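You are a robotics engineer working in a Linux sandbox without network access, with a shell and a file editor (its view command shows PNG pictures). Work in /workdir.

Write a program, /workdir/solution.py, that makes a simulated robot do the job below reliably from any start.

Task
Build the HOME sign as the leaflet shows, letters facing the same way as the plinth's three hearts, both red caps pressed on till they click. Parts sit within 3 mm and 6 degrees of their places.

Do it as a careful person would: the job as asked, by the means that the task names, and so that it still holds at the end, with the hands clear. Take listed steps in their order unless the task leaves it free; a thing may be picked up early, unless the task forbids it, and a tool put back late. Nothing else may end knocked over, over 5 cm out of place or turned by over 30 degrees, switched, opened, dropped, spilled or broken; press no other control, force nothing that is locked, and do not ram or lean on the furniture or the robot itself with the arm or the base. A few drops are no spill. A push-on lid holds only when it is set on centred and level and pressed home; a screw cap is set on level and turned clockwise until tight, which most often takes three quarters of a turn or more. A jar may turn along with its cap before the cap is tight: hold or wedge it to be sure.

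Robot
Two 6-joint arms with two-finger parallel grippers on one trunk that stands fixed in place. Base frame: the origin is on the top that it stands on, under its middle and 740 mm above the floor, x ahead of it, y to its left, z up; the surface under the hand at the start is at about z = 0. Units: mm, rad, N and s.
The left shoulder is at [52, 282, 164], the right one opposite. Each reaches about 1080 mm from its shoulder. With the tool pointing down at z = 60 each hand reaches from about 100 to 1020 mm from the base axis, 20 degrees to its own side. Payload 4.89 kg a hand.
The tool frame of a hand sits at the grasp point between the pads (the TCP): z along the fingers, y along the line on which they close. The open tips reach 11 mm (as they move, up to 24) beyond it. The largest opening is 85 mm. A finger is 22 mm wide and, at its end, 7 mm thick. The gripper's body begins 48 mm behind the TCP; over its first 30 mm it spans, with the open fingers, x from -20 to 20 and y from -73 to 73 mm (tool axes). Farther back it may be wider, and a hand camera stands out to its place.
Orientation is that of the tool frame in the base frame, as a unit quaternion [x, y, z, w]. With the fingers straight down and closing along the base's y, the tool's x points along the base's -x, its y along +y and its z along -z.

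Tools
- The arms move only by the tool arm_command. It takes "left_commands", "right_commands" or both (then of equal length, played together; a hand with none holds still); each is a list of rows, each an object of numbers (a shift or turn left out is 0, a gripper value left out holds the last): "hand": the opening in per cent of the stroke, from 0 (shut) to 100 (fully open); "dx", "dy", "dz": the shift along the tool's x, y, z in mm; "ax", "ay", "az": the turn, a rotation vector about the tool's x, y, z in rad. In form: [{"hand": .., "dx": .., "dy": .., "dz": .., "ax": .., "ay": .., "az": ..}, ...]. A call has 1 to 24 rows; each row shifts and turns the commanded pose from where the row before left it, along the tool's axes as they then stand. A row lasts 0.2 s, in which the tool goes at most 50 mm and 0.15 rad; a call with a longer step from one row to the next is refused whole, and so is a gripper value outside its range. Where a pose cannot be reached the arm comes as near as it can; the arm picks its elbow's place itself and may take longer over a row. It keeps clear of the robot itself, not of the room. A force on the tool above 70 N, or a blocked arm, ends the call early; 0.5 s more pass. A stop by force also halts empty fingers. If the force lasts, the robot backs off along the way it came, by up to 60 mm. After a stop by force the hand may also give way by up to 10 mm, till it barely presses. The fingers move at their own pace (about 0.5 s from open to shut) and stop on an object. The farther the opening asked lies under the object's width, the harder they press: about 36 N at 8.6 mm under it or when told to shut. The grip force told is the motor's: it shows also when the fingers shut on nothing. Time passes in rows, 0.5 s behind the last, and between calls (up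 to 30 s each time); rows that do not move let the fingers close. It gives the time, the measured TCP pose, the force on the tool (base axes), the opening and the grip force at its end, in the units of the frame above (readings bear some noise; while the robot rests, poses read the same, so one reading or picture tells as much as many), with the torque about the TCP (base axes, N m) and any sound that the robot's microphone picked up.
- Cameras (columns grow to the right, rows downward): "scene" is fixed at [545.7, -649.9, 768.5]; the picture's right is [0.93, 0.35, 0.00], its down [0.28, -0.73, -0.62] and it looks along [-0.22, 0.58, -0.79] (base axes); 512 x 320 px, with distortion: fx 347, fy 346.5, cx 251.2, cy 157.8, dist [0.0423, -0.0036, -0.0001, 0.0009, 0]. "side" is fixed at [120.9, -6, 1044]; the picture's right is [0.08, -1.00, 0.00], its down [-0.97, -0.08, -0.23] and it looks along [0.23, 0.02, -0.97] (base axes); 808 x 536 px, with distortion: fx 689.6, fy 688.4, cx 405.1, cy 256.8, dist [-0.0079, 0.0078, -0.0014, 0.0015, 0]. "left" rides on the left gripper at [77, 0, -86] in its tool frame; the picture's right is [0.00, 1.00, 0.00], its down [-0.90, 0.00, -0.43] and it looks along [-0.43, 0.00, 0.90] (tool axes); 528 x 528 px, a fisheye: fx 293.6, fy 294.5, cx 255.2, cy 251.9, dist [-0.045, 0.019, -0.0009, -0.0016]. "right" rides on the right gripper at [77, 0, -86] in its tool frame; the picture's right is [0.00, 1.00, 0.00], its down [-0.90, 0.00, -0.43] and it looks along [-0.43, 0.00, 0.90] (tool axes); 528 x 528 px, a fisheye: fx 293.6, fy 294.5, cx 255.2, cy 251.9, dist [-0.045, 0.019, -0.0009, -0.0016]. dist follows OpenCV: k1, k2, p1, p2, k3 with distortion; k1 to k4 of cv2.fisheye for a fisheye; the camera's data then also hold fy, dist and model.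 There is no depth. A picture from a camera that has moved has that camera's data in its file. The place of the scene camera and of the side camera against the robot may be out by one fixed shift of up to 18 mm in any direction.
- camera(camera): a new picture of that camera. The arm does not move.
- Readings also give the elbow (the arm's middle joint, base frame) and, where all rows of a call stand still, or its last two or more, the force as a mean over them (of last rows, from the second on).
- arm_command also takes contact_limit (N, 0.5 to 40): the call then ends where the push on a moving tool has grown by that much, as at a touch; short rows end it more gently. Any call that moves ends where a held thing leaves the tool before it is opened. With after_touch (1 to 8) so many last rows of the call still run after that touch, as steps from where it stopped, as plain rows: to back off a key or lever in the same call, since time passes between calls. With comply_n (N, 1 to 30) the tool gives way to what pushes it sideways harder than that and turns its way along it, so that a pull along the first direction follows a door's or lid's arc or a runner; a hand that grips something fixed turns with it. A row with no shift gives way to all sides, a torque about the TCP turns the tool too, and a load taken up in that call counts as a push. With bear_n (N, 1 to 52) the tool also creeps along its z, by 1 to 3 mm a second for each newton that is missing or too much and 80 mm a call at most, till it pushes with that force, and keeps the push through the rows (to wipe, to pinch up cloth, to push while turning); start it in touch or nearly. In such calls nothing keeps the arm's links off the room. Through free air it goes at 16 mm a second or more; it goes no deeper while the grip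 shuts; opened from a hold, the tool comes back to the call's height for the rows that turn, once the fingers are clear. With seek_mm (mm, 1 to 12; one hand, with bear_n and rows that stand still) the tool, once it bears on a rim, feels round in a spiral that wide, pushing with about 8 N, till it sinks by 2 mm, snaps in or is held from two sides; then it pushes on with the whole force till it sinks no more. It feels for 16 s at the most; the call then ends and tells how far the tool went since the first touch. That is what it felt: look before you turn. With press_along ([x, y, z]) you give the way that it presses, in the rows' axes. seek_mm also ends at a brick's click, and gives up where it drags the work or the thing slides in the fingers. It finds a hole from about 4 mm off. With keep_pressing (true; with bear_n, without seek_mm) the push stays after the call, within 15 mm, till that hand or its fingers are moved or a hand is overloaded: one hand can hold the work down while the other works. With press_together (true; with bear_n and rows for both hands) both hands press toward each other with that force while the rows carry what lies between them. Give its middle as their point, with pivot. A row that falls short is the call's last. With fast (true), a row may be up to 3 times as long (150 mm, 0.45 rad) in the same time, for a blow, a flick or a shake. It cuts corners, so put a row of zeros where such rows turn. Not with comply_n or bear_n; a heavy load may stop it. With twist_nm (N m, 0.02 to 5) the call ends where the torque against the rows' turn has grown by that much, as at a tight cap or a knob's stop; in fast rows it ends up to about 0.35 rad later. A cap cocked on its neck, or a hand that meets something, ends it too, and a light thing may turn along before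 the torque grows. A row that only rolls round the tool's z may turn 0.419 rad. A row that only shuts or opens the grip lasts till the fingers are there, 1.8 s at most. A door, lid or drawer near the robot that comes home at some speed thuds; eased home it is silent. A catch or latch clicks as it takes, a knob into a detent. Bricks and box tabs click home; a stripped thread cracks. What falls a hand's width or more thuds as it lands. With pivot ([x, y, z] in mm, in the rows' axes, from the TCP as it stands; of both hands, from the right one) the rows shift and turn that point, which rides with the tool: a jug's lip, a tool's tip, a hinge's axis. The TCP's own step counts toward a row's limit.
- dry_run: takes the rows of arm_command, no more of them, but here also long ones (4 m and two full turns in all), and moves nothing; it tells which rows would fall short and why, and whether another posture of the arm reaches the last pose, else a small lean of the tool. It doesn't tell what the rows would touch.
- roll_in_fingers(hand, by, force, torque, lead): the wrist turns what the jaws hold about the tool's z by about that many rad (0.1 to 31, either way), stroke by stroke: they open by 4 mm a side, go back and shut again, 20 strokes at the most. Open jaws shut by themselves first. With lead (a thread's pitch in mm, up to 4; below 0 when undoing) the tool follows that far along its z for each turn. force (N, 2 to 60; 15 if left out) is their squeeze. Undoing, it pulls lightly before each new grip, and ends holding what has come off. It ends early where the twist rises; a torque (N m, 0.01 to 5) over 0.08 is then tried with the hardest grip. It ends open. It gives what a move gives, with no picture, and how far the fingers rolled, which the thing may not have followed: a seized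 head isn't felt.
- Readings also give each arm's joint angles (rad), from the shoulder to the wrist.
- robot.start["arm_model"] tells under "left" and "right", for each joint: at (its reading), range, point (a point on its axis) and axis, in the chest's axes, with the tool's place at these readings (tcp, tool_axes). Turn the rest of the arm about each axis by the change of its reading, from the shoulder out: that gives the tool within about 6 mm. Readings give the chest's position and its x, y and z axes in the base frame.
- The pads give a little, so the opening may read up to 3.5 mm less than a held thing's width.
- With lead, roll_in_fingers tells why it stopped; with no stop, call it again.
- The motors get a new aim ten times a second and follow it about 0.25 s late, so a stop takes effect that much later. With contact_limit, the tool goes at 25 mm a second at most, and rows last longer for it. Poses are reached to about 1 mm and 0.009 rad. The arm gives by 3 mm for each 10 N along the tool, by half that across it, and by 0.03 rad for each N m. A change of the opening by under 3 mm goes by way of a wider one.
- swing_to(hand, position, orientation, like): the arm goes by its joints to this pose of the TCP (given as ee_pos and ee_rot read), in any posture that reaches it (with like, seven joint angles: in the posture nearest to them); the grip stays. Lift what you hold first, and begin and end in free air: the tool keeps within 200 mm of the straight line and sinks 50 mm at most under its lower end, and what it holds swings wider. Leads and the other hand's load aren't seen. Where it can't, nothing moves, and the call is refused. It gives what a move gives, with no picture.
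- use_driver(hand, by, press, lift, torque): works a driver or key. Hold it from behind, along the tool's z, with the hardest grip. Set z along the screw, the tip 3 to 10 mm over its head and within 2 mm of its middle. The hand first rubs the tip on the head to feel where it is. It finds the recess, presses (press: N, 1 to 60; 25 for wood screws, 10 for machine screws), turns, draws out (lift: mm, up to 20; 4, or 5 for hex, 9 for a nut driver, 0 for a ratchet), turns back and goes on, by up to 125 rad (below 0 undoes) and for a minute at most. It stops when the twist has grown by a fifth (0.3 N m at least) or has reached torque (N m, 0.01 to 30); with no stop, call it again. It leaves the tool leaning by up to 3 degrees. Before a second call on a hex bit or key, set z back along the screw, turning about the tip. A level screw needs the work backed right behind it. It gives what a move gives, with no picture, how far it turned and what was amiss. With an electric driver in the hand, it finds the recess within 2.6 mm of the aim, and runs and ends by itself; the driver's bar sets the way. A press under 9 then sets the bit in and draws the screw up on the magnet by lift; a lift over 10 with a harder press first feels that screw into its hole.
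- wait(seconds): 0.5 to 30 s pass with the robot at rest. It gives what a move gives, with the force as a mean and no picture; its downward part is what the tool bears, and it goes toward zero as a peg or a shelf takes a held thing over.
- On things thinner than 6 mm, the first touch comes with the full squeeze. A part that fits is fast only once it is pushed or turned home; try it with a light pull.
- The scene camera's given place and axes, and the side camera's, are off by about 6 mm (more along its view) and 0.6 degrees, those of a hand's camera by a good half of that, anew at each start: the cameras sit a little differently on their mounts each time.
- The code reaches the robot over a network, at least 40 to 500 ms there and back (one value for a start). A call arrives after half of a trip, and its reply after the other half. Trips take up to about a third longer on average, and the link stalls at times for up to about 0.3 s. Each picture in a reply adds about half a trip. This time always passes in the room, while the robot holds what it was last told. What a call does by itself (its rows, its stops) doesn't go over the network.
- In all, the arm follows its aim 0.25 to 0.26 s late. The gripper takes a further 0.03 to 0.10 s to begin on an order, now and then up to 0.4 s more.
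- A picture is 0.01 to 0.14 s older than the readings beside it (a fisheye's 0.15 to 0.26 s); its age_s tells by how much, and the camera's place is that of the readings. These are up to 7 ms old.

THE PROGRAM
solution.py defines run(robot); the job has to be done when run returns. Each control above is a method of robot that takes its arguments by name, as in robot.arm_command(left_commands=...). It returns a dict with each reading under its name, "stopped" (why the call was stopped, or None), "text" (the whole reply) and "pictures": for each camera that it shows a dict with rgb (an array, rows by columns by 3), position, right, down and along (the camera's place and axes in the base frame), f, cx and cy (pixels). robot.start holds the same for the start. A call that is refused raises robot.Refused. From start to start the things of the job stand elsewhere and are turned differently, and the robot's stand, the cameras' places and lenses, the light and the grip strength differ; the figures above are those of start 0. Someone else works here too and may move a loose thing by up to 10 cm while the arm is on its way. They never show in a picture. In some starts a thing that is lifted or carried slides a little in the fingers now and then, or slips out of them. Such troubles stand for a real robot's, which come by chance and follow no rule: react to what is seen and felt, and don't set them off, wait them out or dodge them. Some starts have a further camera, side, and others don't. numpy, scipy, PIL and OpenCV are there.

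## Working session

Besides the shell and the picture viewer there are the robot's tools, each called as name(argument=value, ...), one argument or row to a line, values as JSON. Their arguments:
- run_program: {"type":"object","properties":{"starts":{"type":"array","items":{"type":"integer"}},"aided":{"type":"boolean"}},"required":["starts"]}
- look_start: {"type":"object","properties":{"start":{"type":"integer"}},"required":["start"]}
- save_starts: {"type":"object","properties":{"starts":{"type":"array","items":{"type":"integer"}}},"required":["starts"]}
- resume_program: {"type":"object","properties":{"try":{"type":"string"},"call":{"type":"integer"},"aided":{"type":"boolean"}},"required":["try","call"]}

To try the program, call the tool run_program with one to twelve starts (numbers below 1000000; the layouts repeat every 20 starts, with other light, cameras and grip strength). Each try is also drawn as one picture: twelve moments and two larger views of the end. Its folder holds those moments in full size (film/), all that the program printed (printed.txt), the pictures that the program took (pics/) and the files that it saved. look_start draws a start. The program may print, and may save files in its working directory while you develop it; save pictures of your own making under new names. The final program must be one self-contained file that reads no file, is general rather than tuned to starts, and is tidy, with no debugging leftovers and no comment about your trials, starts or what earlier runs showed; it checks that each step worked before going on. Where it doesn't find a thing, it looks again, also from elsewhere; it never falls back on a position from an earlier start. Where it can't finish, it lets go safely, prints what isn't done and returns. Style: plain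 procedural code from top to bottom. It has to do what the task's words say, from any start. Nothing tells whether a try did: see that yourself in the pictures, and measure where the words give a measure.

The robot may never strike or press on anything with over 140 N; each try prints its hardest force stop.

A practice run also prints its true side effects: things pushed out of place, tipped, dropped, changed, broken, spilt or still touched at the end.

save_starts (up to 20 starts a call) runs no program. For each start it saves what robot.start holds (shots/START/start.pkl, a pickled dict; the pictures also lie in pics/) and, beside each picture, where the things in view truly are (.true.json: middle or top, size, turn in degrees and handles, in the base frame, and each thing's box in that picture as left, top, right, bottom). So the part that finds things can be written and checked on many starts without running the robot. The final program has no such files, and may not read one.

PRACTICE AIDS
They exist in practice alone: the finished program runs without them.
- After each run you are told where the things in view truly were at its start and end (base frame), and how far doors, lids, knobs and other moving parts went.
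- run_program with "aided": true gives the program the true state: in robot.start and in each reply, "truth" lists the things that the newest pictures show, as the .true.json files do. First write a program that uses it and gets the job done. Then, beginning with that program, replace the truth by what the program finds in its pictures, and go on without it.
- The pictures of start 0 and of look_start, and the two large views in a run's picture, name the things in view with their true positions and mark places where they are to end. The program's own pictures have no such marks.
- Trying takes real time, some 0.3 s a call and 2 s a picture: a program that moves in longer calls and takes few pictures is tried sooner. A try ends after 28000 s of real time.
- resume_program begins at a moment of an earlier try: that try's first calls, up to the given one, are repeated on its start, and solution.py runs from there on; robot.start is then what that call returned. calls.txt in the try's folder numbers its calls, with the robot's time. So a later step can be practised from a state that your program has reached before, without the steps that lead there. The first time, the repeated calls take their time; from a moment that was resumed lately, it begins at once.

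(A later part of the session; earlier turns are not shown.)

```bash
cd /workdir/w/src; cat p0_head.py p1_motion.py p2_shapes.py
```

```text
"""Builds the HOME sign: four letter blocks onto the plinth's dowels, then the rail, then two caps.

Everything is measured with the hand cameras. Poses are 4x4 matrices in the base frame; mm and rad.
A thing's own frame has z up along its hole; the letter, and the plinth's hearts, face its -y.
"""
import functools
import itertools
from types import SimpleNamespace

import cv2
import numpy as np
from scipy.spatial.transform import Rotation

HANDS = ("left", "right")
SIDE = {"left": 1.0, "right": -1.0}
X, Y, Z = np.eye(3)


class Trouble(Exception):
    """A step did not work out; the job looks at the table again and has another go."""


# ---------------------------------------------------------------- poses

def pose(p=(0, 0, 0), turn=np.eye(3)):
    """A pose from a position and a rotation vector or matrix."""
    T = np.eye(4)
    turn = np.asarray(turn, float)
    T[:3, :3] = turn if turn.ndim == 2 else cv2.Rodrigues(turn.reshape(3, 1))[0]
    T[:3, 3] = p
    return T


def inverse(T):
    return pose(-T[:3, :3].T @ T[:3, 3], T[:3, :3].T)


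def apply(T, points):
    return np.asarray(points, float) @ T[:3, :3].T + T[:3, 3]


def shifted(T, by):
    return pose(T[:3, 3] + by, T[:3, :3])


def rotation_vector(R):
    return Rotation.from_matrix(R).as_rotvec()


def apart(A, B):
    """Distance and angle between two poses."""
    return np.linalg.norm(A[:3, 3] - B[:3, 3]), np.linalg.norm(rotation_vector(A[:3, :3].T @ B[:3, :3]))


def unit(v):
    return v / np.maximum(np.linalg.norm(v, axis=-1, keepdims=True), 1e-9)


def pointing_down(p, yaw=0.0, lean=0.0):
    """A tool pose with the fingers down, leaned about their closing line; at yaw 0 the camera is on the near side."""
    return pose(p, yaw * Z) @ pose(turn=(np.pi + lean) * Y)


# ---------------------------------------------------------------- arms

def read_arm(start):
    """Link lengths and joint ranges of the left arm; the right one is its mirror image."""
    model = start["arm_model"]["left"]
    base, shoulder, _, elbow, wrist1, wrist2, wrist3 = np.array(model["point"])
    across, ahead, along = np.array([model["axis"][1], model["axis"][5], model["tool_axes"][2]])

    def in_plane(v):
        return np.linalg.norm(v - (v @ across) * across)

    limits = np.delete(model["range"], 2, axis=0)
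    limits[2, 1] = 2.78   # an elbow folded farther brings the wrist against the shoulder
    return SimpleNamespace(base=base + start["chest position"], upper=in_plane(elbow - shoulder),
                           fore=in_plane(wrist1 - elbow), offset=abs((wrist2 - base) @ across),
                           wrist=abs((wrist3 - wrist2) @ ahead), tool=(model["tcp"] - wrist2) @ along, limits=limits)


def mirrored(hand, T):
    M = np.diag([1, SIDE[hand], 1, 1])
    return M @ T @ M


def forward(arm, hand, q):
    """The tool pose at these six joint angles."""
    T = pose(arm.base, -q[0] * Z) @ pose(turn=q[1] * Y) @ pose(arm.upper * Z, q[2] * Y)
    T = T @ pose(arm.fore * Z, -q[3] * Y) @ pose((arm.wrist, -arm.offset, 0), (q[4] - np.pi / 2) * X)
    return mirrored(hand, T @ pose(-arm.tool * Z, q[5] * Z) @ pose(turn=np.pi * Y))


def joints(arm, hand, T, margin=0.0):
    """The joint angles for a tool pose, elbow up, or None where it is out of range."""
    T = mirrored(hand, T)
    x, z = T[:3, 0], T[:3, 2]
    centre = T[:3, 3] - arm.tool * z - arm.base
    radius = np.hypot(centre[0], centre[1])
    if radius < arm.offset + 20:
        return None
    heading = np.arctan2(centre[1], centre[0]) + np.arcsin(arm.offset / radius)
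    ahead = np.array([np.cos(heading), np.sin(heading), 0])
    across = np.array([-ahead[1], ahead[0], 0])
    axis = unit(np.cross(z, across))
    wrist = centre - arm.wrist * axis
    out, up = wrist @ ahead, wrist[2]
    bend = (out ** 2 + up ** 2 - arm.upper ** 2 - arm.fore ** 2) / (2 * arm.upper * arm.fore)
    if abs(bend) > 1 - margin:
        return None
    elbow = np.arccos(bend)
    shoulder = np.arctan2(out, up) - np.arctan2(arm.fore * np.sin(elbow), arm.upper + arm.fore * bend)
    q = np.array([-heading, shoulder, elbow, shoulder + elbow - np.arctan2(-axis[2], axis @ ahead),
                  np.pi / 2 + np.arctan2(z @ across, z @ np.cross(across, axis)),
                  np.arctan2(np.cross(z, axis) @ x, -axis @ x)])
    return q if np.all((q > arm.limits[:, 0] + margin) & (q < arm.limits[:, 1] - margin)) else None


def tool_pose(job, hand):
    return pose(job.reading[hand + "_ee_pos"], Rotation.from_quat(job.reading[hand + "_ee_rot"]).as_matrix())


def opening(job, hand):
    return job.reading[hand + "_grip_width"]


def force(job, hand):
    return np.array(job.reading[hand + "_contact_force"])


def rows_through(poses):
    rows = []
    for A, B in zip(poses, poses[1:]):
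        step = inverse(A) @ B
        values = [*step[:3, 3], *rotation_vector(step[:3, :3])]
        rows.append(dict(zip(("dx", "dy", "dz", "ax", "ay", "az"), map(float, values))))
    return rows


def between(A, B, s):
    turn = rotation_vector(A[:3, :3].T @ B[:3, :3])
    return pose((1 - s) * A[:3, 3] + s * B[:3, 3], A[:3, :3]) @ pose(turn=s * turn)


def eased(poses, step):
    """Poses one row apart along a chain of poses, slow at both ends."""
    gaps = [apart(A, B) for A, B in zip(poses, poses[1:])]
    marks = np.cumsum([0] + [max(d / step, a / 0.14, 1e-6) for d, a in gaps])
    count = int(np.ceil(marks[-1] + 2)) if marks[-1] > 0.3 else 1
    speed = np.minimum(1, np.minimum(np.arange(count) + 1, count - np.arange(count)) / 3)
    out = [poses[0]]
    for at in np.cumsum(speed) / speed.sum() * marks[-1]:
        i = min(np.searchsorted(marks, at) - 1, len(gaps) - 1)
        out.append(between(poses[i], poses[i + 1], (at - marks[i]) / (marks[i + 1] - marks[i])))
    return out


def command(job, hand, rows, **options):
    """Plays the rows and tells why they were stopped, or None."""
    for first in range(0, len(rows), 24):
        try:
            job.reading = job.robot.arm_command(**{hand + "_commands": rows[first:first + 24]}, **options)
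        except job.robot.Refused as refusal:
            raise Trouble(f"the {hand} arm refused a move: {refusal}")
        heard = job.reading["text"].partition("heard:")[2].partition("\n")[0]
        job.clicked = job.clicked or "snap" in heard or "click" in heard
        if job.reading["stopped"]:
            break
    return job.reading["stopped"]


def follow(job, hand, poses, step=45.0):
    """Moves through free air along the poses."""
    for chain in (list(poses), [poses[-1]]):
        stopped = command(job, hand, rows_through(eased([tool_pose(job, hand)] + chain, step)) + [{"dx": 0.0}])
        distance, angle = apart(tool_pose(job, hand), poses[-1])
        if not stopped and distance < 12 and angle < 0.06:
            return
        if stopped or distance > 30:
            break
    raise Trouble(f"the {hand} hand did not arrive: {stopped or 'it fell short'}")


def set_opening(job, hand, width):
    command(job, hand, [{"hand": float(np.clip(width / 0.85, 0, 100))}])


def sweep(arm, hand, A, B, straight):
    """Poses from A to B, in a line or round the arm's base, with the wrist turning the way that its range allows."""
    qa, qb = joints(arm, hand, A, -0.01), joints(arm, hand, B)
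    if qa is None or qb is None:
        return [B]
    count = int(max(apart(A, B)[0] / 70, np.abs(qa - qb).max() / 0.45)) + 1
    poses = []
    for s in np.arange(1, count) / count:
        T = forward(arm, hand, (1 - s) * qa + s * qb)
        line = (1 - s) * A[:3, 3] + s * B[:3, 3]
        T[:3, 3] = line if straight else (T[0, 3], T[1, 3], line[2])
        poses.append(T)
    return poses + [B]


def rehearse(job, hand, poses):
    """What the robot says about the arm following these poses without meeting itself."""
    picks = np.unique(np.linspace(0, len(poses) - 1, 24).round().astype(int))
    try:
        rows = rows_through([tool_pose(job, hand)] + [poses[i] for i in picks])
        return job.robot.dry_run(**{hand + "_commands": rows})["text"]
    except job.robot.Refused as refusal:
        return f"would fall short: {refusal}"


def parking_pose(arm, hand):
    """High up and turned inward, which swings the shoulder back out of the other arm's way."""
    return forward(arm, hand, np.array([0.44, -0.2, 1.0, 0.8, np.pi / 2, 0.44]))


# ---------------------------------------------------------------- the kit

BLOCKS = {"H block": -78.0, "heart block": -26.0, "M block": 26.0, "E block": 78.0}   # dowel's x on the plinth
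CAPS = ("first cap", "second cap")
PARTS = (*BLOCKS, "rail", *CAPS)
TRAYS = ("first tray", "second tray")
COLOUR = {"plinth": "brown", "H block": "black", "heart block": "white", "M block": "blue", "E block": "purple",
          "rail": "brown", "first cap": "red", "second cap": "red", "first tray": "green", "second tray": "green"}
HALF = {"plinth": (120, 42.5, 15), "block": (22, 22, 22), "rail": (108, 13, 6), "cap": (11, 11, 10.5),
        "tray": (140, 160, 8)}
HALF = {kind: np.array(half, float) for kind, half in HALF.items()}
REST_HEIGHT = {"plinth": 19.0, "block": 24.5, "rail": 15.0, "cap": 13.0, "tray": 8.0}   # of the middle, roughly
EDGE_RADIUS = {"plinth": 1.2, "block": 0.8, "rail": 0.7, "tray": 0.5}
HOLES = {"block": [(0.0, 4.75)], "rail": [(-78.0, 4.95), (78.0, 4.95)], "cap": [(0.0, 4.05)]}   # x and radius
STROKES = {"H block": (6.5, [[(-9, -14), (-9, 14)], [(9, -14), (9, 14)], [(-9, 0), (9, 0)]]),   # pen width, lines
           "heart block": (16, [[(-8, 6), (0, -5), (8, 6)]]),
           "M block": (6.5, [[(-12, -14), (-12, 13), (0, -6), (12, 13), (12, -14)]]),
           "E block": (6.5, [[(8, 13), (-9, 13), (-9, -13), (8, -13)], [(-9, 0), (7, 0)]]),
           "plinth": (8, [[(x - 3.5, 2.5), (x, -2.5), (x + 3.5, 2.5)] for x in (-26, 0, 26)])}
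DOWEL_RADIUS = 4.0
TRAY_FLOOR, TRAY_RIM = 5.0, 4.5
LEAFLET_WIDTH, LEAFLET_LENGTH, LEAFLET_SLOPE = 420.0, 322.0, np.radians(55)
CAMERA_MOUNT = pose((77, 0, -86), [[0, -0.9026, -0.4305], [1, 0, 0], [0, -0.4305, 0.9026]])


def kind_of(name):
    return name.split()[-1]


def dowel_tip(x):
    """Height of a dowel's tip over the plinth's middle: the outer two are long."""
    return 80.0 if abs(x) > 50 else 45.0


def box(T, low, high):
    """A box between two corners given in the frame T, as its pose and half size."""
    low, high = np.array(low, float), np.array(high, float)
    return T @ pose((low + high) / 2), np.abs(high - low) / 2


ROBOT_BODY = [box(pose(), (-100, -50, 0), (50, 50, 25)), box(pose(), (-60, -30, 0), (30, 30, 1100))] \
    + [box(pose((60, y, 0)), (-85, -85, 0), (85, 85, 230)) for y in (-420, 420)]


def solids(name, T):
    """A thing as a list of boxes."""
    kind = kind_of(name)
    if kind == "leaflet":
        depth, half = LEAFLET_LENGTH * np.cos(LEAFLET_SLOPE), LEAFLET_WIDTH / 2
        return [box(T @ pose(turn=-LEAFLET_SLOPE * Y), (0, -half, -150), (LEAFLET_LENGTH, half, 0)),
                box(T, (depth + 15, -1500, 0), (depth + 300, 1500, 1500))]   # the wall behind it
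    hx, hy, hz = HALF[kind]
    if kind == "tray":
        boxes = [box(T, (-hx, -hy, -hz), (hx, hy, TRAY_FLOOR - hz))]
        for s in (-1, 1):   # the rims, and the two ribs that a tray may have
            boxes += [box(T, (s * hx, -hy, -hz), (s * (hx - TRAY_RIM), hy, hz)),
                      box(T, (-hx, s * hy, -hz), (hx, s * (hy - TRAY_RIM), hz)),
                      box(T, (s * 41, -50, -hz), (s * 49, 50, 5))]
        return boxes
    boxes = [(T, HALF[kind])]
    if kind == "plinth":
        r = DOWEL_RADIUS
        boxes += [box(T, (x - r, -r, hz), (x + r, r, dowel_tip(x))) for x in BLOCKS.values()]
    return boxes


def seats(name):
    """The poses on the plinth in which a part is in its place."""
    if name in BLOCKS:
        return [pose((BLOCKS[name], 0, 37))]
    if name == "rail":
        return [pose((0, 0, 65), turn) for turn in Rotation.create_group("D2").as_matrix()]
    return [pose((x, 0, 82.3), yaw * Z) for x in (-78, 78) for yaw in np.arange(24) * np.pi / 12]


def finger_reach(width):
    """How far the fingertips stand out beyond the TCP: they swing on links as they close."""
    return np.sqrt(57.15 ** 2 - (width / 2 - 4.9) ** 2) - 32.3


def finger_solids(T, width):
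    """The fingers and the gripper's front as boxes."""
    y, tip = width / 2, finger_reach(width)
    boxes = [box(T, (-20, -73, -78), (20, 73, -53))]
    for s in (-1, 1):
        boxes += [box(T, (-11, s * y, tip - 38), (11, s * (y + 7.5), tip)),
                  box(T, (-11, s * (y + 7), tip - 38), (11, s * (y + 14), tip - 13)),
                  box(T, (-19, s * (y - 2), -48), (19, s * (y + 31), tip - 40))]
    return boxes


def hand_solids(T, width):
    """The whole hand as boxes: fingers, body, camera and the case on the far side."""
    return finger_solids(T, width) + [box(T, (-42, -45, -245), (42, 45, -70)), box(T, (40, -24, -130), (104, 24, -66)),
                                      box(T, (-85, -30, -150), (-40, 30, -80))]


def arm_solids(arm, hand, q):
    """Upper arm, forearm and wrist as boxes."""
    upper = pose(arm.base, -q[0] * Z) @ pose(turn=q[1] * Y)
    fore = upper @ pose(arm.upper * Z, q[2] * Y)
    wrist = fore @ pose(arm.fore * Z, -q[3] * Y)
    boxes = [box(upper, (-60, -200, -40), (60, -75, arm.upper + 60)), box(fore, (-55, -75, -60), (55, 55, arm.fore + 45)),
             box(wrist, (-50, -arm.offset - 45, -50), (arm.wrist + 45, 0, 50))]
    return [(mirrored(hand, T), half) for T, half in boxes]


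def stacked(boxes):
    poses = np.array([T for T, _ in boxes])
    return poses[:, :3, :3], poses[:, :3, 3], np.array([half for _, half in boxes])


def extent(boxes):
    """The lowest and the highest x, y and z of the boxes."""
    R, centre, half = stacked(boxes)
    reach = (np.abs(R) @ half[:, :, None])[:, :, 0]
    return (centre - reach).min(0), (centre + reach).max(0)


def behind(eye, points, boxes, grow):
    """Which points the boxes hide from the eye."""
    R, centre, half = stacked(boxes)
    start = (eye - centre)[:, None] @ R
    way = (points - eye)[None] @ R
    way = np.where(np.abs(way) < 1e-9, 1e-9, way)
    reach = (half[:, None] + grow) * np.sign(way)
    enter, leave = ((-reach - start) / way).max(2), ((reach - start) / way).min(2)
    return np.any((enter < leave) & (enter < 1) & (leave > 0), axis=0)


def gaps(first, second):
    """The room between each box of one list and each of another, along their best separating axis."""
    (Ra, ca, ha), (Rb, cb, hb) = stacked(first), stacked(second)
    a, b = np.broadcast_arrays(Ra.transpose(0, 2, 1)[:, None], Rb.transpose(0, 2, 1)[None])
    crossed = np.cross(a[:, :, :, None], b[:, :, None]).reshape(len(ca), len(cb), 9, 3)
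    axes = np.concatenate([a, b, unit(crossed + 1e-7 * Z)], axis=2)
    spans = np.abs(axes @ Ra[:, None]) @ ha[:, None, :, None] + np.abs(axes @ Rb[None]) @ hb[None, :, :, None]
    return (np.abs(axes @ (cb[None] - ca[:, None])[..., None]) - spans).max(axis=(2, 3))


def circle(angles):
    return np.stack([np.cos(angles), np.sin(angles), 0 * angles], axis=1)


def cap_surface():
    rise = np.linspace(0, np.pi / 2, 10)
    profile = [(10.8, -10.5)] + list(zip(10.9 * np.cos(rise), 0.5 + 9.7 * np.sin(rise)))
    return np.vstack([r * circle(np.linspace(0, 2 * np.pi, 36, endpoint=False)) + z * Z for r, z in profile])


CAP_SURFACE = cap_surface()


def cap_outline(eye):
    ahead = unit(-eye)
    aside = unit(np.cross(ahead, X if abs(ahead[0]) < 0.8 else Y))
    rays = CAP_SURFACE - eye
    flat = np.stack([rays @ aside, rays @ np.cross(ahead, aside)], axis=1) / (rays @ ahead)[:, None]
    hull = cv2.convexHull((1000 * flat).astype(np.float32), returnPoints=False)[:, 0]
    hull = np.append(hull, hull[0])
    length = np.append(0, np.cumsum(np.linalg.norm(np.diff(flat[hull], axis=0), axis=1)))
    at = np.linspace(0, length[-1], 48, endpoint=False)
    points = np.stack([np.interp(at, length, c) for c in CAP_SURFACE[hull].T], axis=1)
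    return [(points, np.roll(points, -1, 0) - np.roll(points, 1, 0), True)]


def box_outline(half, radius, eye, spacing):
    parts = []
    for along in range(3):
        a, b, c = np.roll(np.eye(3), -along, axis=0)
        steps = np.linspace(-1, 1, max(2, int(2 * half[along] / spacing))) * (half[along] - 3)
        for m, n in itertools.product((b, -b), (c, -c)):
            middle = (m + n) * (half - radius)
            sight = unit(eye - middle)
            facing = [(unit(eye - normal * half) @ normal, 2 * np.abs(other) @ half) for normal, other in ((m, n), (n, m))]
            seen = [cosine > 0 for cosine, _ in facing]
            if all(seen) and min(cosine * depth for cosine, depth in facing) > 0.014 * np.linalg.norm(eye):
                out = unit(m + n)
            elif any(seen) and not all(seen):
                out = unit(np.cross(a, sight))
                out = out * np.sign(out @ (m + n))
            else:
                continue
            parts.append((middle + radius * out + steps[:, None] * a, np.tile(a, (len(steps), 1)), not all(seen)))
    return parts


def outline(kind, eye):
    """The edges of a thing as seen from the eye, in the thing's frame: points, directions, and which are its contour."""
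    half = HALF[kind]
    if kind == "cap":
        parts = cap_outline(eye)
    else:
        parts = box_outline(half, EDGE_RADIUS[kind], eye, {"block": 3, "tray": 10}.get(kind, 5))
    if kind == "tray":
        parts = [part for part in parts if part[2]]
    if (-eye[2] if kind == "cap" else abs(eye[2])) - half[2] > 0.35 * np.linalg.norm(eye):
        ring = circle(np.linspace(0, 2 * np.pi, 16, endpoint=False))
        for x, radius in HOLES.get(kind, []):
            parts.append((radius * ring + (x, 0, np.sign(eye[2]) * half[2]), np.cross(Z, ring), False))
    if kind == "plinth":
        for x in BLOCKS.values():
            away = unit((x * X - eye) * (1, 1, 0))
            heights = np.arange(dowel_tip(x) - 4, half[2] + 6, -4)
            for side in (np.cross(Z, away), np.cross(away, Z)):
                parts.append((x * X + DOWEL_RADIUS * side + heights[:, None] * Z, np.tile(Z, (len(heights), 1)), False))
            rim = circle(np.arctan2(away[1], away[0]) + np.linspace(-0.9, 0.9, 7))
            parts.append((3.3 * rim + (x, 0, dowel_tip(x)), np.cross(Z, rim), False))
    return (np.vstack([p[0] for p in parts]), unit(np.vstack([p[1] for p in parts])),
            np.concatenate([np.full(len(p[0]), p[2]) for p in parts]))
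```

```bash
cd /workdir/w/src; cat p6_skills.py p7_run.py
```

```text
# ---------------------------------------------------------------- looking about

def picture(job, hand):
    job.reading = job.robot.wait(seconds=0.5)
    job.views[hand] = make_view(job, hand, job.robot.camera(camera=hand)["pictures"][hand])
    return job.views[hand]


def look(job, hand):
    view = picture(job, hand)
    take_stock(job, view)
    return view


def look_at(job, name, hands, earlier, aside=0.0):
    """A new view of a thing."""
    if name not in places(job):
        raise Trouble(f"the {name} is not where it was")
    for hand, target in itertools.islice(viewpoints(job, name, hands, earlier, aside), 12):
        if try_going(job, hand, target):
            return look(job, hand)
    raise Trouble(f"no hand gets a view of the {name}")


def missing(job):
    return [name for name in ("plinth", *TRAYS, *PARTS) if name not in places(job) and name not in job.seated]


def first_look(job):
    """Finds the leaflet, which stands in the hands' way, from both sides."""
    views = []
    for x in (0, -50, 40):
        for hand in HANDS:
            follow(job, hand, [shifted(ready_pose(hand), x * X)])
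            views.append(picture(job, hand))
        leaflet = find_leaflet(job, views)
        if leaflet is not None:
            follow(job, "left", [parking_pose(job.arm, "left")])
            job.things["leaflet"] = leaflet
            for view in views:
                take_stock(job, view)
            return
    raise Trouble("the leaflet is not to be seen")


def survey(job, wanted):
    """Looks over the table, from more and more places, until the wanted things are found."""
    for stretch in (slice(0, 2), slice(2, None)):
        for hand in [job.hand] + [other for other in HANDS if other != job.hand and not job.held]:
            for stop in lookouts(hand)[stretch]:
                if not set(wanted) & set(missing(job)):
                    return
                if try_going(job, hand, stop):
                    look(job, hand)
    lost = set(wanted) & set(missing(job))
    if lost:
        raise Trouble(f"not to be seen: {', '.join(sorted(lost))}")


def calibrate(job, hand):
    """Corrects the camera's place on the hand, from where the plinth seems to be in views all round it."""
    tried, views, sightings = [], [], []
    while len(views) < 6 and len(tried) < 9:
        tried.append(look_at(job, "plinth", [hand], tried, (0, 0.7, -0.7)[len(tried) % 3]))
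        if confirmed(job, tried[-1], "plinth", job.things["plinth"]):
            views.append(tried[-1])
            sightings.append(job.things["plinth"][:3, 3])
    if len(views) >= 3:
        height = REST_HEIGHT["plinth"]
        slopes = np.vstack([np.hstack([view.given[:3, :3], -np.eye(3, 2)]) for view in views] + [0.1 * np.eye(3, 5)])
        solved = np.linalg.lstsq(slopes, np.append(height * Z - sightings, np.zeros(3)), rcond=None)[0]
        job.mount[hand] = pose(solved[:3])
        guess = pose((*solved[3:], height), levelled(job.things["plinth"])[:3, :3])
        T = fit(job, "plinth", guess, views, ON_TABLE, (7, 5, 4, 3, 2, 2), calibrate=True)
        borne_out = [evidence(job, "plinth", T, view).edges for view in views]
        if min(borne_out) > 0.5 and np.mean(borne_out) > 0.7:
            job.things["plinth"] = T
            job.calibrated.add(hand)
            return views
    job.mount[hand] = np.eye(4)
    job.things.pop("plinth")
    raise Trouble(f"the {hand} camera's views of the plinth do not agree")


def study(job, name, views=()):
    """Looks at a thing from several sides, until its pose and the way it faces are certain."""
    views = list(views)
    for attempt in range(7):
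        if len(views) >= 2 and name in job.things:
            if name == "plinth":
                T = fit(job, name, job.things[name], views, ON_TABLE)
            else:
                T = fit_any_tilt(job, name, job.things[name], views)
            if min(evidence(job, name, T, view).edges for view in views) < (0.8 if name in CAPS and attempt < 5 else 0.55):
                views = views[-1:]
            else:
                T, clearness = read_faces(job, name, T, views) if name in STROKES else (T, np.inf)
                job.things[name] = T
                if clearness > 8:
                    job.studied.add(name)
                if clearness > 8 or len(views) >= 4:
                    return views
        views.append(look_at(job, name, [job.hand] if job.held else sorted(job.calibrated), views))
    job.things.pop(name, None)
    raise Trouble(f"the views of the {name} do not agree")


# ---------------------------------------------------------------- handling

GRIP_PLAY = 1.5   # how much deeper than planned a thing may sit in the fingers


def settle(job, hand, target, tolerance=0.35):
    """Takes out what the arm misses of a nearby pose; its joints move in small steps, so the last of it by halves."""
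    for attempt in range(8):
        here = tool_pose(job, hand)
        distance, angle = np.linalg.norm((target[:3, 3] - here[:3, 3]) * (1, 1, 0.5)), apart(here, target)[1]
        if distance < tolerance + 0.06 * attempt and angle < 0.006 + 0.002 * tolerance + 0.0005 * attempt:
            return
        goal = target if distance > 1.5 else between(here, target, 0.55)
        if command(job, hand, rows_through(eased([here, goal], 12)) + [{"dx": 0.0}], contact_limit=12):
            raise Trouble(f"the {hand} hand was stopped: {job.reading['stopped']}")
    if apart(tool_pose(job, hand), target)[0] > tolerance + 2.5:
        raise Trouble(f"the {hand} hand does not get to {target[:3, 3].round()}")


def feel_toward(job, hand, by, limit):
    """Shifts the hand slowly until it touches something; tells why it was stopped, or None."""
    start, count = tool_pose(job, hand), int(np.linalg.norm(by) / 4) + 1
    return command(job, hand, rows_through([shifted(start, by * k / count) for k in range(count + 1)]), contact_limit=limit)


def shift(job, hand, by, step=15.0):
    start = tool_pose(job, hand)
    follow(job, hand, [shifted(start, by)], step)


def pick(job, name, plan, chances):
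    """From above a thing, takes hold of it as planned, and lifts it."""
    hand, planned = plan.hand, job.things[name]
    view = look(job, hand)
    T = fit(job, name, planned, [view], (0.5, 0.5, 0.3, 0.004, 0.004, 0.01))
    if apart(T, planned)[0] > 3.5 or evidence(job, name, T, view).edges < 0.5:
        raise Trouble(f"the {name} has moved")
    job.things[name], tool = T, T @ inverse(planned) @ plan.tool
    if min(room(job, hand, tool, width, obstacles(job, name)) for width in (plan.width, plan.width + 2 * plan.gap)) < -0.5:
        raise Trouble(f"something is in the way beside the {name}")
    settle(job, hand, tool @ pose((0, 0, -HALF[kind_of(name)][2] - 14)), 0.7)
    job.missed = [plan]
    stopped = feel_toward(job, hand, tool[:3, 3] - tool_pose(job, hand)[:3, 3], 6)
    if stopped and apart(tool_pose(job, hand), tool)[0] > plan.depth - DEPTHS[kind_of(name)][-1] + 2:
        raise Trouble(f"the fingers met something on their way to the {name}")
    if not stopped:
        settle(job, hand, tool, 0.4)
    set_opening(job, hand, 0)
    job.studied.discard(name)
    if not plan.width - 6.5 < opening(job, hand) < plan.width + (3 if chances else 7):
        set_opening(job, hand, plan.width + 2 * plan.gap)
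        raise Trouble(f"the fingers did not get the {name}")
    grip = plan.grip.copy()
    grip[[0, 2], 3] += (inverse(tool_pose(job, hand)) @ tool)[[0, 2], 3]
    job.held, job.grip, job.width, job.chances = name, grip, min(plan.width, opening(job, hand) + 2), chances
    job.ups, job.missed = [plan.up, turns_to_make(name, T)[-1]], []
    del job.things[name]
    shift(job, hand, (CARRY_HEIGHT - extent(solids(name, T))[0][2]) * Z, 25)
    check_hold(job)


def check_hold(job):
    if opening(job, job.hand) < job.width - 5:
        raise Trouble(f"the {job.held} has slipped out of the fingers")


def measure_grip(job, view):
    """Finds how the held thing sits in the fingers: it may slide, and turn about their closing line."""
    tool, name = tool_pose(job, job.hand), job.held
    spread = (0.7, 0.3, 0.7, 0.005, 0.02, 0.005) if name in CAPS else (2, 0.3, 2, 0.005, 0.04, 0.005)
    down = unit(-tool[2, :3] * (1, 0, 1))
    for slides, turns in (((0, 4, 8), (0, -0.12, 0.12)), (range(0, 30, 4), (0, -0.12, 0.12, -0.3, 0.3))):
        guesses = [nudged(tool @ job.grip, np.append(slide * down, turn * Y), tool[:3, :3])
                   for slide, turn in itertools.product(slides, (0,) if name in CAPS else turns)]
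        options = [fit(job, name, guess, [view], spread, (6, 4, 3, 2, 2), tool[:3, :3]) for guess in guesses]
        T = options[np.argmax([merit(job, name, T, [view]) + 0.04 * (i == 0) for i, T in enumerate(options)])]
        edges = evidence(job, name, T, view).edges
        if edges > 0.75:
            break
    if edges < 0.45:
        job.chances = 0
        raise Trouble(f"the {name} sits oddly in the fingers")
    job.grip = inverse(tool) @ T


def let_go(job):
    """Opens the fingers a little, draws them back along their own length, and opens them fully in free air."""
    hand, name = job.hand, job.held
    set_opening(job, hand, job.width + 9)
    job.held = None
    back = tool_pose(job, hand) @ pose(-(HALF[kind_of(name)][2] + 22) * Z)
    follow(job, hand, [back, shifted(back, max(0, 110 - back[2, 3]) * Z)], 15)
    set_opening(job, hand, 85)


def put_down(job):
    """Sets the held thing down on a free spot."""
    hand, name = job.hand, job.held
    for up in job.ups:
        spots = good_spots(job, hand, name, places(job)[name], up)
        spot = first_reachable(job, hand, usable_spots(job, hand, name, job.grip, job.width, spots), job.grip)
        if spot is not None:
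            break
    else:
        raise Trouble(f"there is no free spot for the {name}")
    go(job, hand, shifted(spot, 60 * Z) @ inverse(job.grip))
    check_hold(job)
    look(job, hand)
    if gaps(solids(name, shifted(spot, 2 * Z)), obstacles(job)).min() < 0:
        raise Trouble(f"the spot for the {name} is not free")
    settle(job, hand, shifted(spot, 35 * Z) @ inverse(job.grip), 1.5)
    feel_toward(job, hand, -42 * Z, 4)
    check_hold(job)
    let_go(job)
    shift(job, hand, 80 * Z)
    look(job, hand)


def track_plinth(job, view):
    """Corrects the plinth's pose from a close picture, unless the hand's load hides it."""
    T = fit(job, "plinth", job.things["plinth"], [view], IN_PLACE, (4, 3, 2, 2))
    found = evidence(job, "plinth", T, view)
    if found.edges >= 0.55:
        job.things["plinth"] = T
    elif found.shown > 0.05:
        job.studied.discard("plinth")
        take_stock(job, view)
        raise Trouble("the plinth has moved")
    return job.things["plinth"]


def line_up(job, seat):
    """Brings the held part just over its dowels, by eye; returns the seat's pose."""
    hand, name = job.hand, job.held
    half = HALF[kind_of(name)][2]
    goal = job.things["plinth"] @ seat
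    go(job, hand, shifted(goal, (CARRY_HEIGHT + half - goal[2, 3]) * Z) @ inverse(job.grip))
    rise = dowel_tip(seat[0, 3] if name in BLOCKS else 78) + half - seat[2, 3] + 4
    for _ in range(5):
        check_hold(job)
        view = picture(job, hand)
        measure_grip(job, view)
        goal = track_plinth(job, view) @ seat
        if not can_set_down(job, hand, goal, shifted(job.grip, GRIP_PLAY * Z), job.width, obstacles(job)):
            raise Trouble(f"the {name} has slid too far in the fingers")
        target = shifted(goal, rise * Z) @ inverse(job.grip)
        distance, angle = apart(tool_pose(job, hand), target)
        settle(job, hand, target)
        if distance < 1.4 and angle < 0.02:
            return goal
    raise Trouble(f"the {name} does not come to rest over its dowel")


def height_over(job, goal):
    return places(job)[job.held][2, 3] - goal[2, 3]


def press(job, newtons, **options):
    """Pushes straight down."""
    down = -tool_pose(job, job.hand)[2, :3]
    command(job, job.hand, [{"dx": 0.0}] * 8, bear_n=newtons, press_along=down.tolist(), **options)


def insert(job, goal):
    """Lowers the held part onto its dowels until it is seated, a cap until it clicks, and lets go."""
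    hand, name = job.hand, job.held
    seat = inverse(job.things["plinth"]) @ goal
    goal = line_up(job, seat)
    job.clicked = False
    feel_toward(job, hand, -(height_over(job, goal) + 3) * Z, 8)
    if height_over(job, goal) > 3 and job.chances < 2:   # feeling round may drag the plinth, so it comes late
        press(job, 8, seek_mm=3.5)
    check_hold(job)
    if not -2 < height_over(job, goal) < 3 and not job.clicked:
        job.studied.discard("plinth")
        raise Trouble(f"the {name} did not go onto its dowel")
    for newtons in (11, 15) if name in CAPS else ():
        if not job.clicked:
            press(job, newtons)
    job.seated[name] = seat
    if job.clicked:
        job.loose.discard(name)
    let_go(job)
    if name not in CAPS or name in job.loose:
        check_seat(job, name)


def sits(name, T, goal):
    """Whether a part at T is in its place."""
    distance, angle = apart(T, goal)
    return distance < 2.2 and (angle < 0.06 or name in CAPS and T[2, 2] > 0.9)


def check_seat(job, name):
    """Looks whether a part sits in its place; if not, it counts as lying about again."""
    view, seat = picture(job, job.hand), job.seated.pop(name)
    job.things[name] = job.things["plinth"] @ seat
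    goal = track_plinth(job, view) @ seat
    job.things[name] = fit(job, name, goal, [view], (1, 1, 1, 0.01, 0.01, 0.1))
    if evidence(job, name, job.things[name], view).edges < 0.5 or not sits(name, job.things[name], goal):
        job.studied.discard("plinth")
        raise Trouble(f"the {name} does not sit in its place")
    del job.things[name]
    job.seated[name] = seat


def press_cap(job, name):
    """Presses a cap that sits loosely on its dowel home with the shut fingertips."""
    top = apply(job.things["plinth"] @ job.seated[name], (HALF["cap"][2] + finger_reach(0)) * Z)
    for hand, yaw in itertools.product(sorted(HANDS, key=lambda hand: reach_cost(job, hand, top)), np.arange(8) * np.pi / 4):
        touching = pointing_down(top, yaw)
        if try_going(job, hand, shifted(touching, 30 * Z), [touching]):
            check_seat(job, name)
            set_opening(job, hand, 0)
            settle(job, hand, shifted(touching, 8 * Z), 0.6)
            job.clicked = False
            feel_toward(job, hand, -14 * Z, 6)
            for newtons in (15, 25, 35):
                if not job.clicked:
                    press(job, newtons)
            job.loose.discard(name)
            shift(job, hand, 40 * Z)
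            set_opening(job, hand, 85)
            if not job.clicked:
                print(f"the {name} is pressed down hard, but no click was heard")
            return
    raise Trouble(f"no hand has a way to the {name}")


# ---------------------------------------------------------------- the job

MOST_EFFORT = 56   # steps and troubles spent on one part before giving up


def next_parts(job):
    """The parts of the leaflet's first unfinished step."""
    for step in (BLOCKS, ["rail"], CAPS):
        todo = [name for name in step if name not in job.seated or name in job.loose]
        if todo:
            return todo
    return []


def approach(job, name, up, most_lean, goals_for):
    """Brings a hand over a thing, with the best grip for which there is also a goal; returns that plan, or None."""
    refused = list(job.missed)

    def promising(plan):
        alike = [other for other in refused if other.hand == plan.hand and other.tool[:3, 2] @ plan.tool[:3, 2] > 0.995]
        return len(alike) < 3 and all(apart(other.tool, plan.tool)[1] > 0.3 for other in alike)

    for plan in itertools.islice(filter(promising, grip_options(job, name, job.things[name], up, most_lean)), 300):
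        goals = list(itertools.islice(goals_for(plan), 4))
        if not goals:
            continue
        use_hand(job, plan.hand)
        if first_reachable(job, plan.hand, goals, plan.grip) is not None:
            set_opening(job, plan.hand, plan.width + 2 * plan.gap)
            if try_going(job, plan.hand, plan.tool @ pose(-50 * Z), [plan.tool]):
                return plan
        refused.append(plan)
        if len(refused) > 30:
            break
    return None


def fetch(job, name):
    """Takes a part up for its seat or, where it lies too awkwardly for that, to put it down in a better way."""
    study(job, name)
    T = job.things[name]
    if name in job.studied:
        for seat in free_seats(job, name):
            if sits(name, T, job.things["plinth"] @ seat):
                del job.things[name]
                job.seated[name] = seat
                return
        up = np.sign(T[2, 2]) * Z if name == "rail" else Z
        plan = approach(job, name, up, 0.6, lambda p: usable_seats(job, p.hand, name, p.grip, p.width, p.tool))
        if plan:
            return pick(job, name, plan, chances=4)
    for up in turns_to_make(name, T):
        spots = functools.cache(lambda hand: good_spots(job, hand, name, T, up))
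        plan = approach(job, name, up, MOST_LEAN, lambda p: usable_spots(job, p.hand, name, p.grip, p.width, spots(p.hand)))
        if plan:
            return pick(job, name, plan, chances=0)
    job.missed = []
    raise Trouble(f"no hand gets a grip on the {name}")


def deliver(job):
    """Seats the held part if it can be; otherwise puts it down, to take it anew."""
    hand, goal = job.hand, None
    if job.chances > 0:
        job.chances -= 1
        goals = usable_seats(job, hand, job.held, shifted(job.grip, GRIP_PLAY * Z), job.width, tool_pose(job, hand))
        goal = first_reachable(job, hand, goals, job.grip)
    if goal is None:
        put_down(job)
    else:
        insert(job, goal)


def get_ready(job):
    """Makes sure of the cameras, the things on the table and the way the plinth faces."""
    if "leaflet" not in job.things:
        first_look(job)
    survey(job, ["plinth"])
    for hand in sorted(set(HANDS) - job.calibrated, key=lambda hand: hand != job.hand):
        views = calibrate(job, hand)
        for stop in lookouts(hand)[:2]:
            if try_going(job, hand, stop):
                look(job, hand)
        if len(job.calibrated) == len(HANDS):
            survey(job, PARTS)
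            study(job, "plinth", views)
    if "plinth" not in job.studied:
        study(job, "plinth")
    if "plinth" not in job.studied:
        raise Trouble("the plinth's hearts are not to be seen")
    job.heading = job.things["plinth"][:3, 0]


def advance(job, name):
    """Does the next thing that the sign needs, on the way to seating this part."""
    get_ready(job)
    if job.held:
        deliver(job)
    elif name in job.seated:
        press_cap(job, name)
    else:
        survey(job, [name])
        fetch(job, name)


def recover(job):
    """After a trouble: up into free air, with the part if it is still held, and a new look."""
    hand = job.hand
    job.reading = job.robot.wait(seconds=1.5)
    if job.held and opening(job, hand) < job.width - 5:
        job.held = None
    if not job.held and tool_pose(job, hand)[2, 3] < 130 and opening(job, hand) > 5:
        set_opening(job, hand, opening(job, hand) + 4)
    shift(job, hand, max(0, 190 - tool_pose(job, hand)[2, 3]) * Z)
    if not job.held:
        set_opening(job, hand, 85)
    look(job, hand)


def lower_and_let_go(job):
    feel_toward(job, job.hand, -tool_pose(job, job.hand)[2, 3] * Z, 4)
    let_go(job)


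def attempt(step, job, *arguments):
    """Runs a step and tells whether it went without trouble."""
    try:
        step(job, *arguments)
        return True
    except Trouble as trouble:
        print(trouble)
        return False


def run(robot):
    job = SimpleNamespace(robot=robot, reading=robot.start, arm=read_arm(robot.start), hand="right", clicked=False,
                          white={}, views={}, mount={hand: np.eye(4) for hand in HANDS}, calibrated=set(),
                          things={}, studied=set(), heading=np.zeros(3), seated={}, loose=set(CAPS),
                          held=None, grip=None, width=None, ups=[], chances=0, missed=[])
    effort, troubles_in_a_row = dict.fromkeys(PARTS, 0), 0
    while next_parts(job):
        name = job.held or min(next_parts(job), key=lambda part: effort[part] // (MOST_EFFORT // 4))
        if effort[name] >= MOST_EFFORT + 4 * bool(job.held):
            break
        troubles_in_a_row = 0 if attempt(advance, job, name) else troubles_in_a_row + 1
        effort[name] += 1 + troubles_in_a_row
        if troubles_in_a_row:
            attempt(recover, job)
        if troubles_in_a_row > 1:
            attempt(go, job, job.hand, ready_pose(job.hand))
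    for step in (put_down, lower_and_let_go):
        if job.held:
            attempt(step, job)
    attempt(go, job, job.hand, ready_pose(job.hand))
    undone = [name for name in PARTS if name not in job.seated or name in job.loose]
    print(f"not done: {', '.join(undone)} not in place" if undone else "the sign is built")
```

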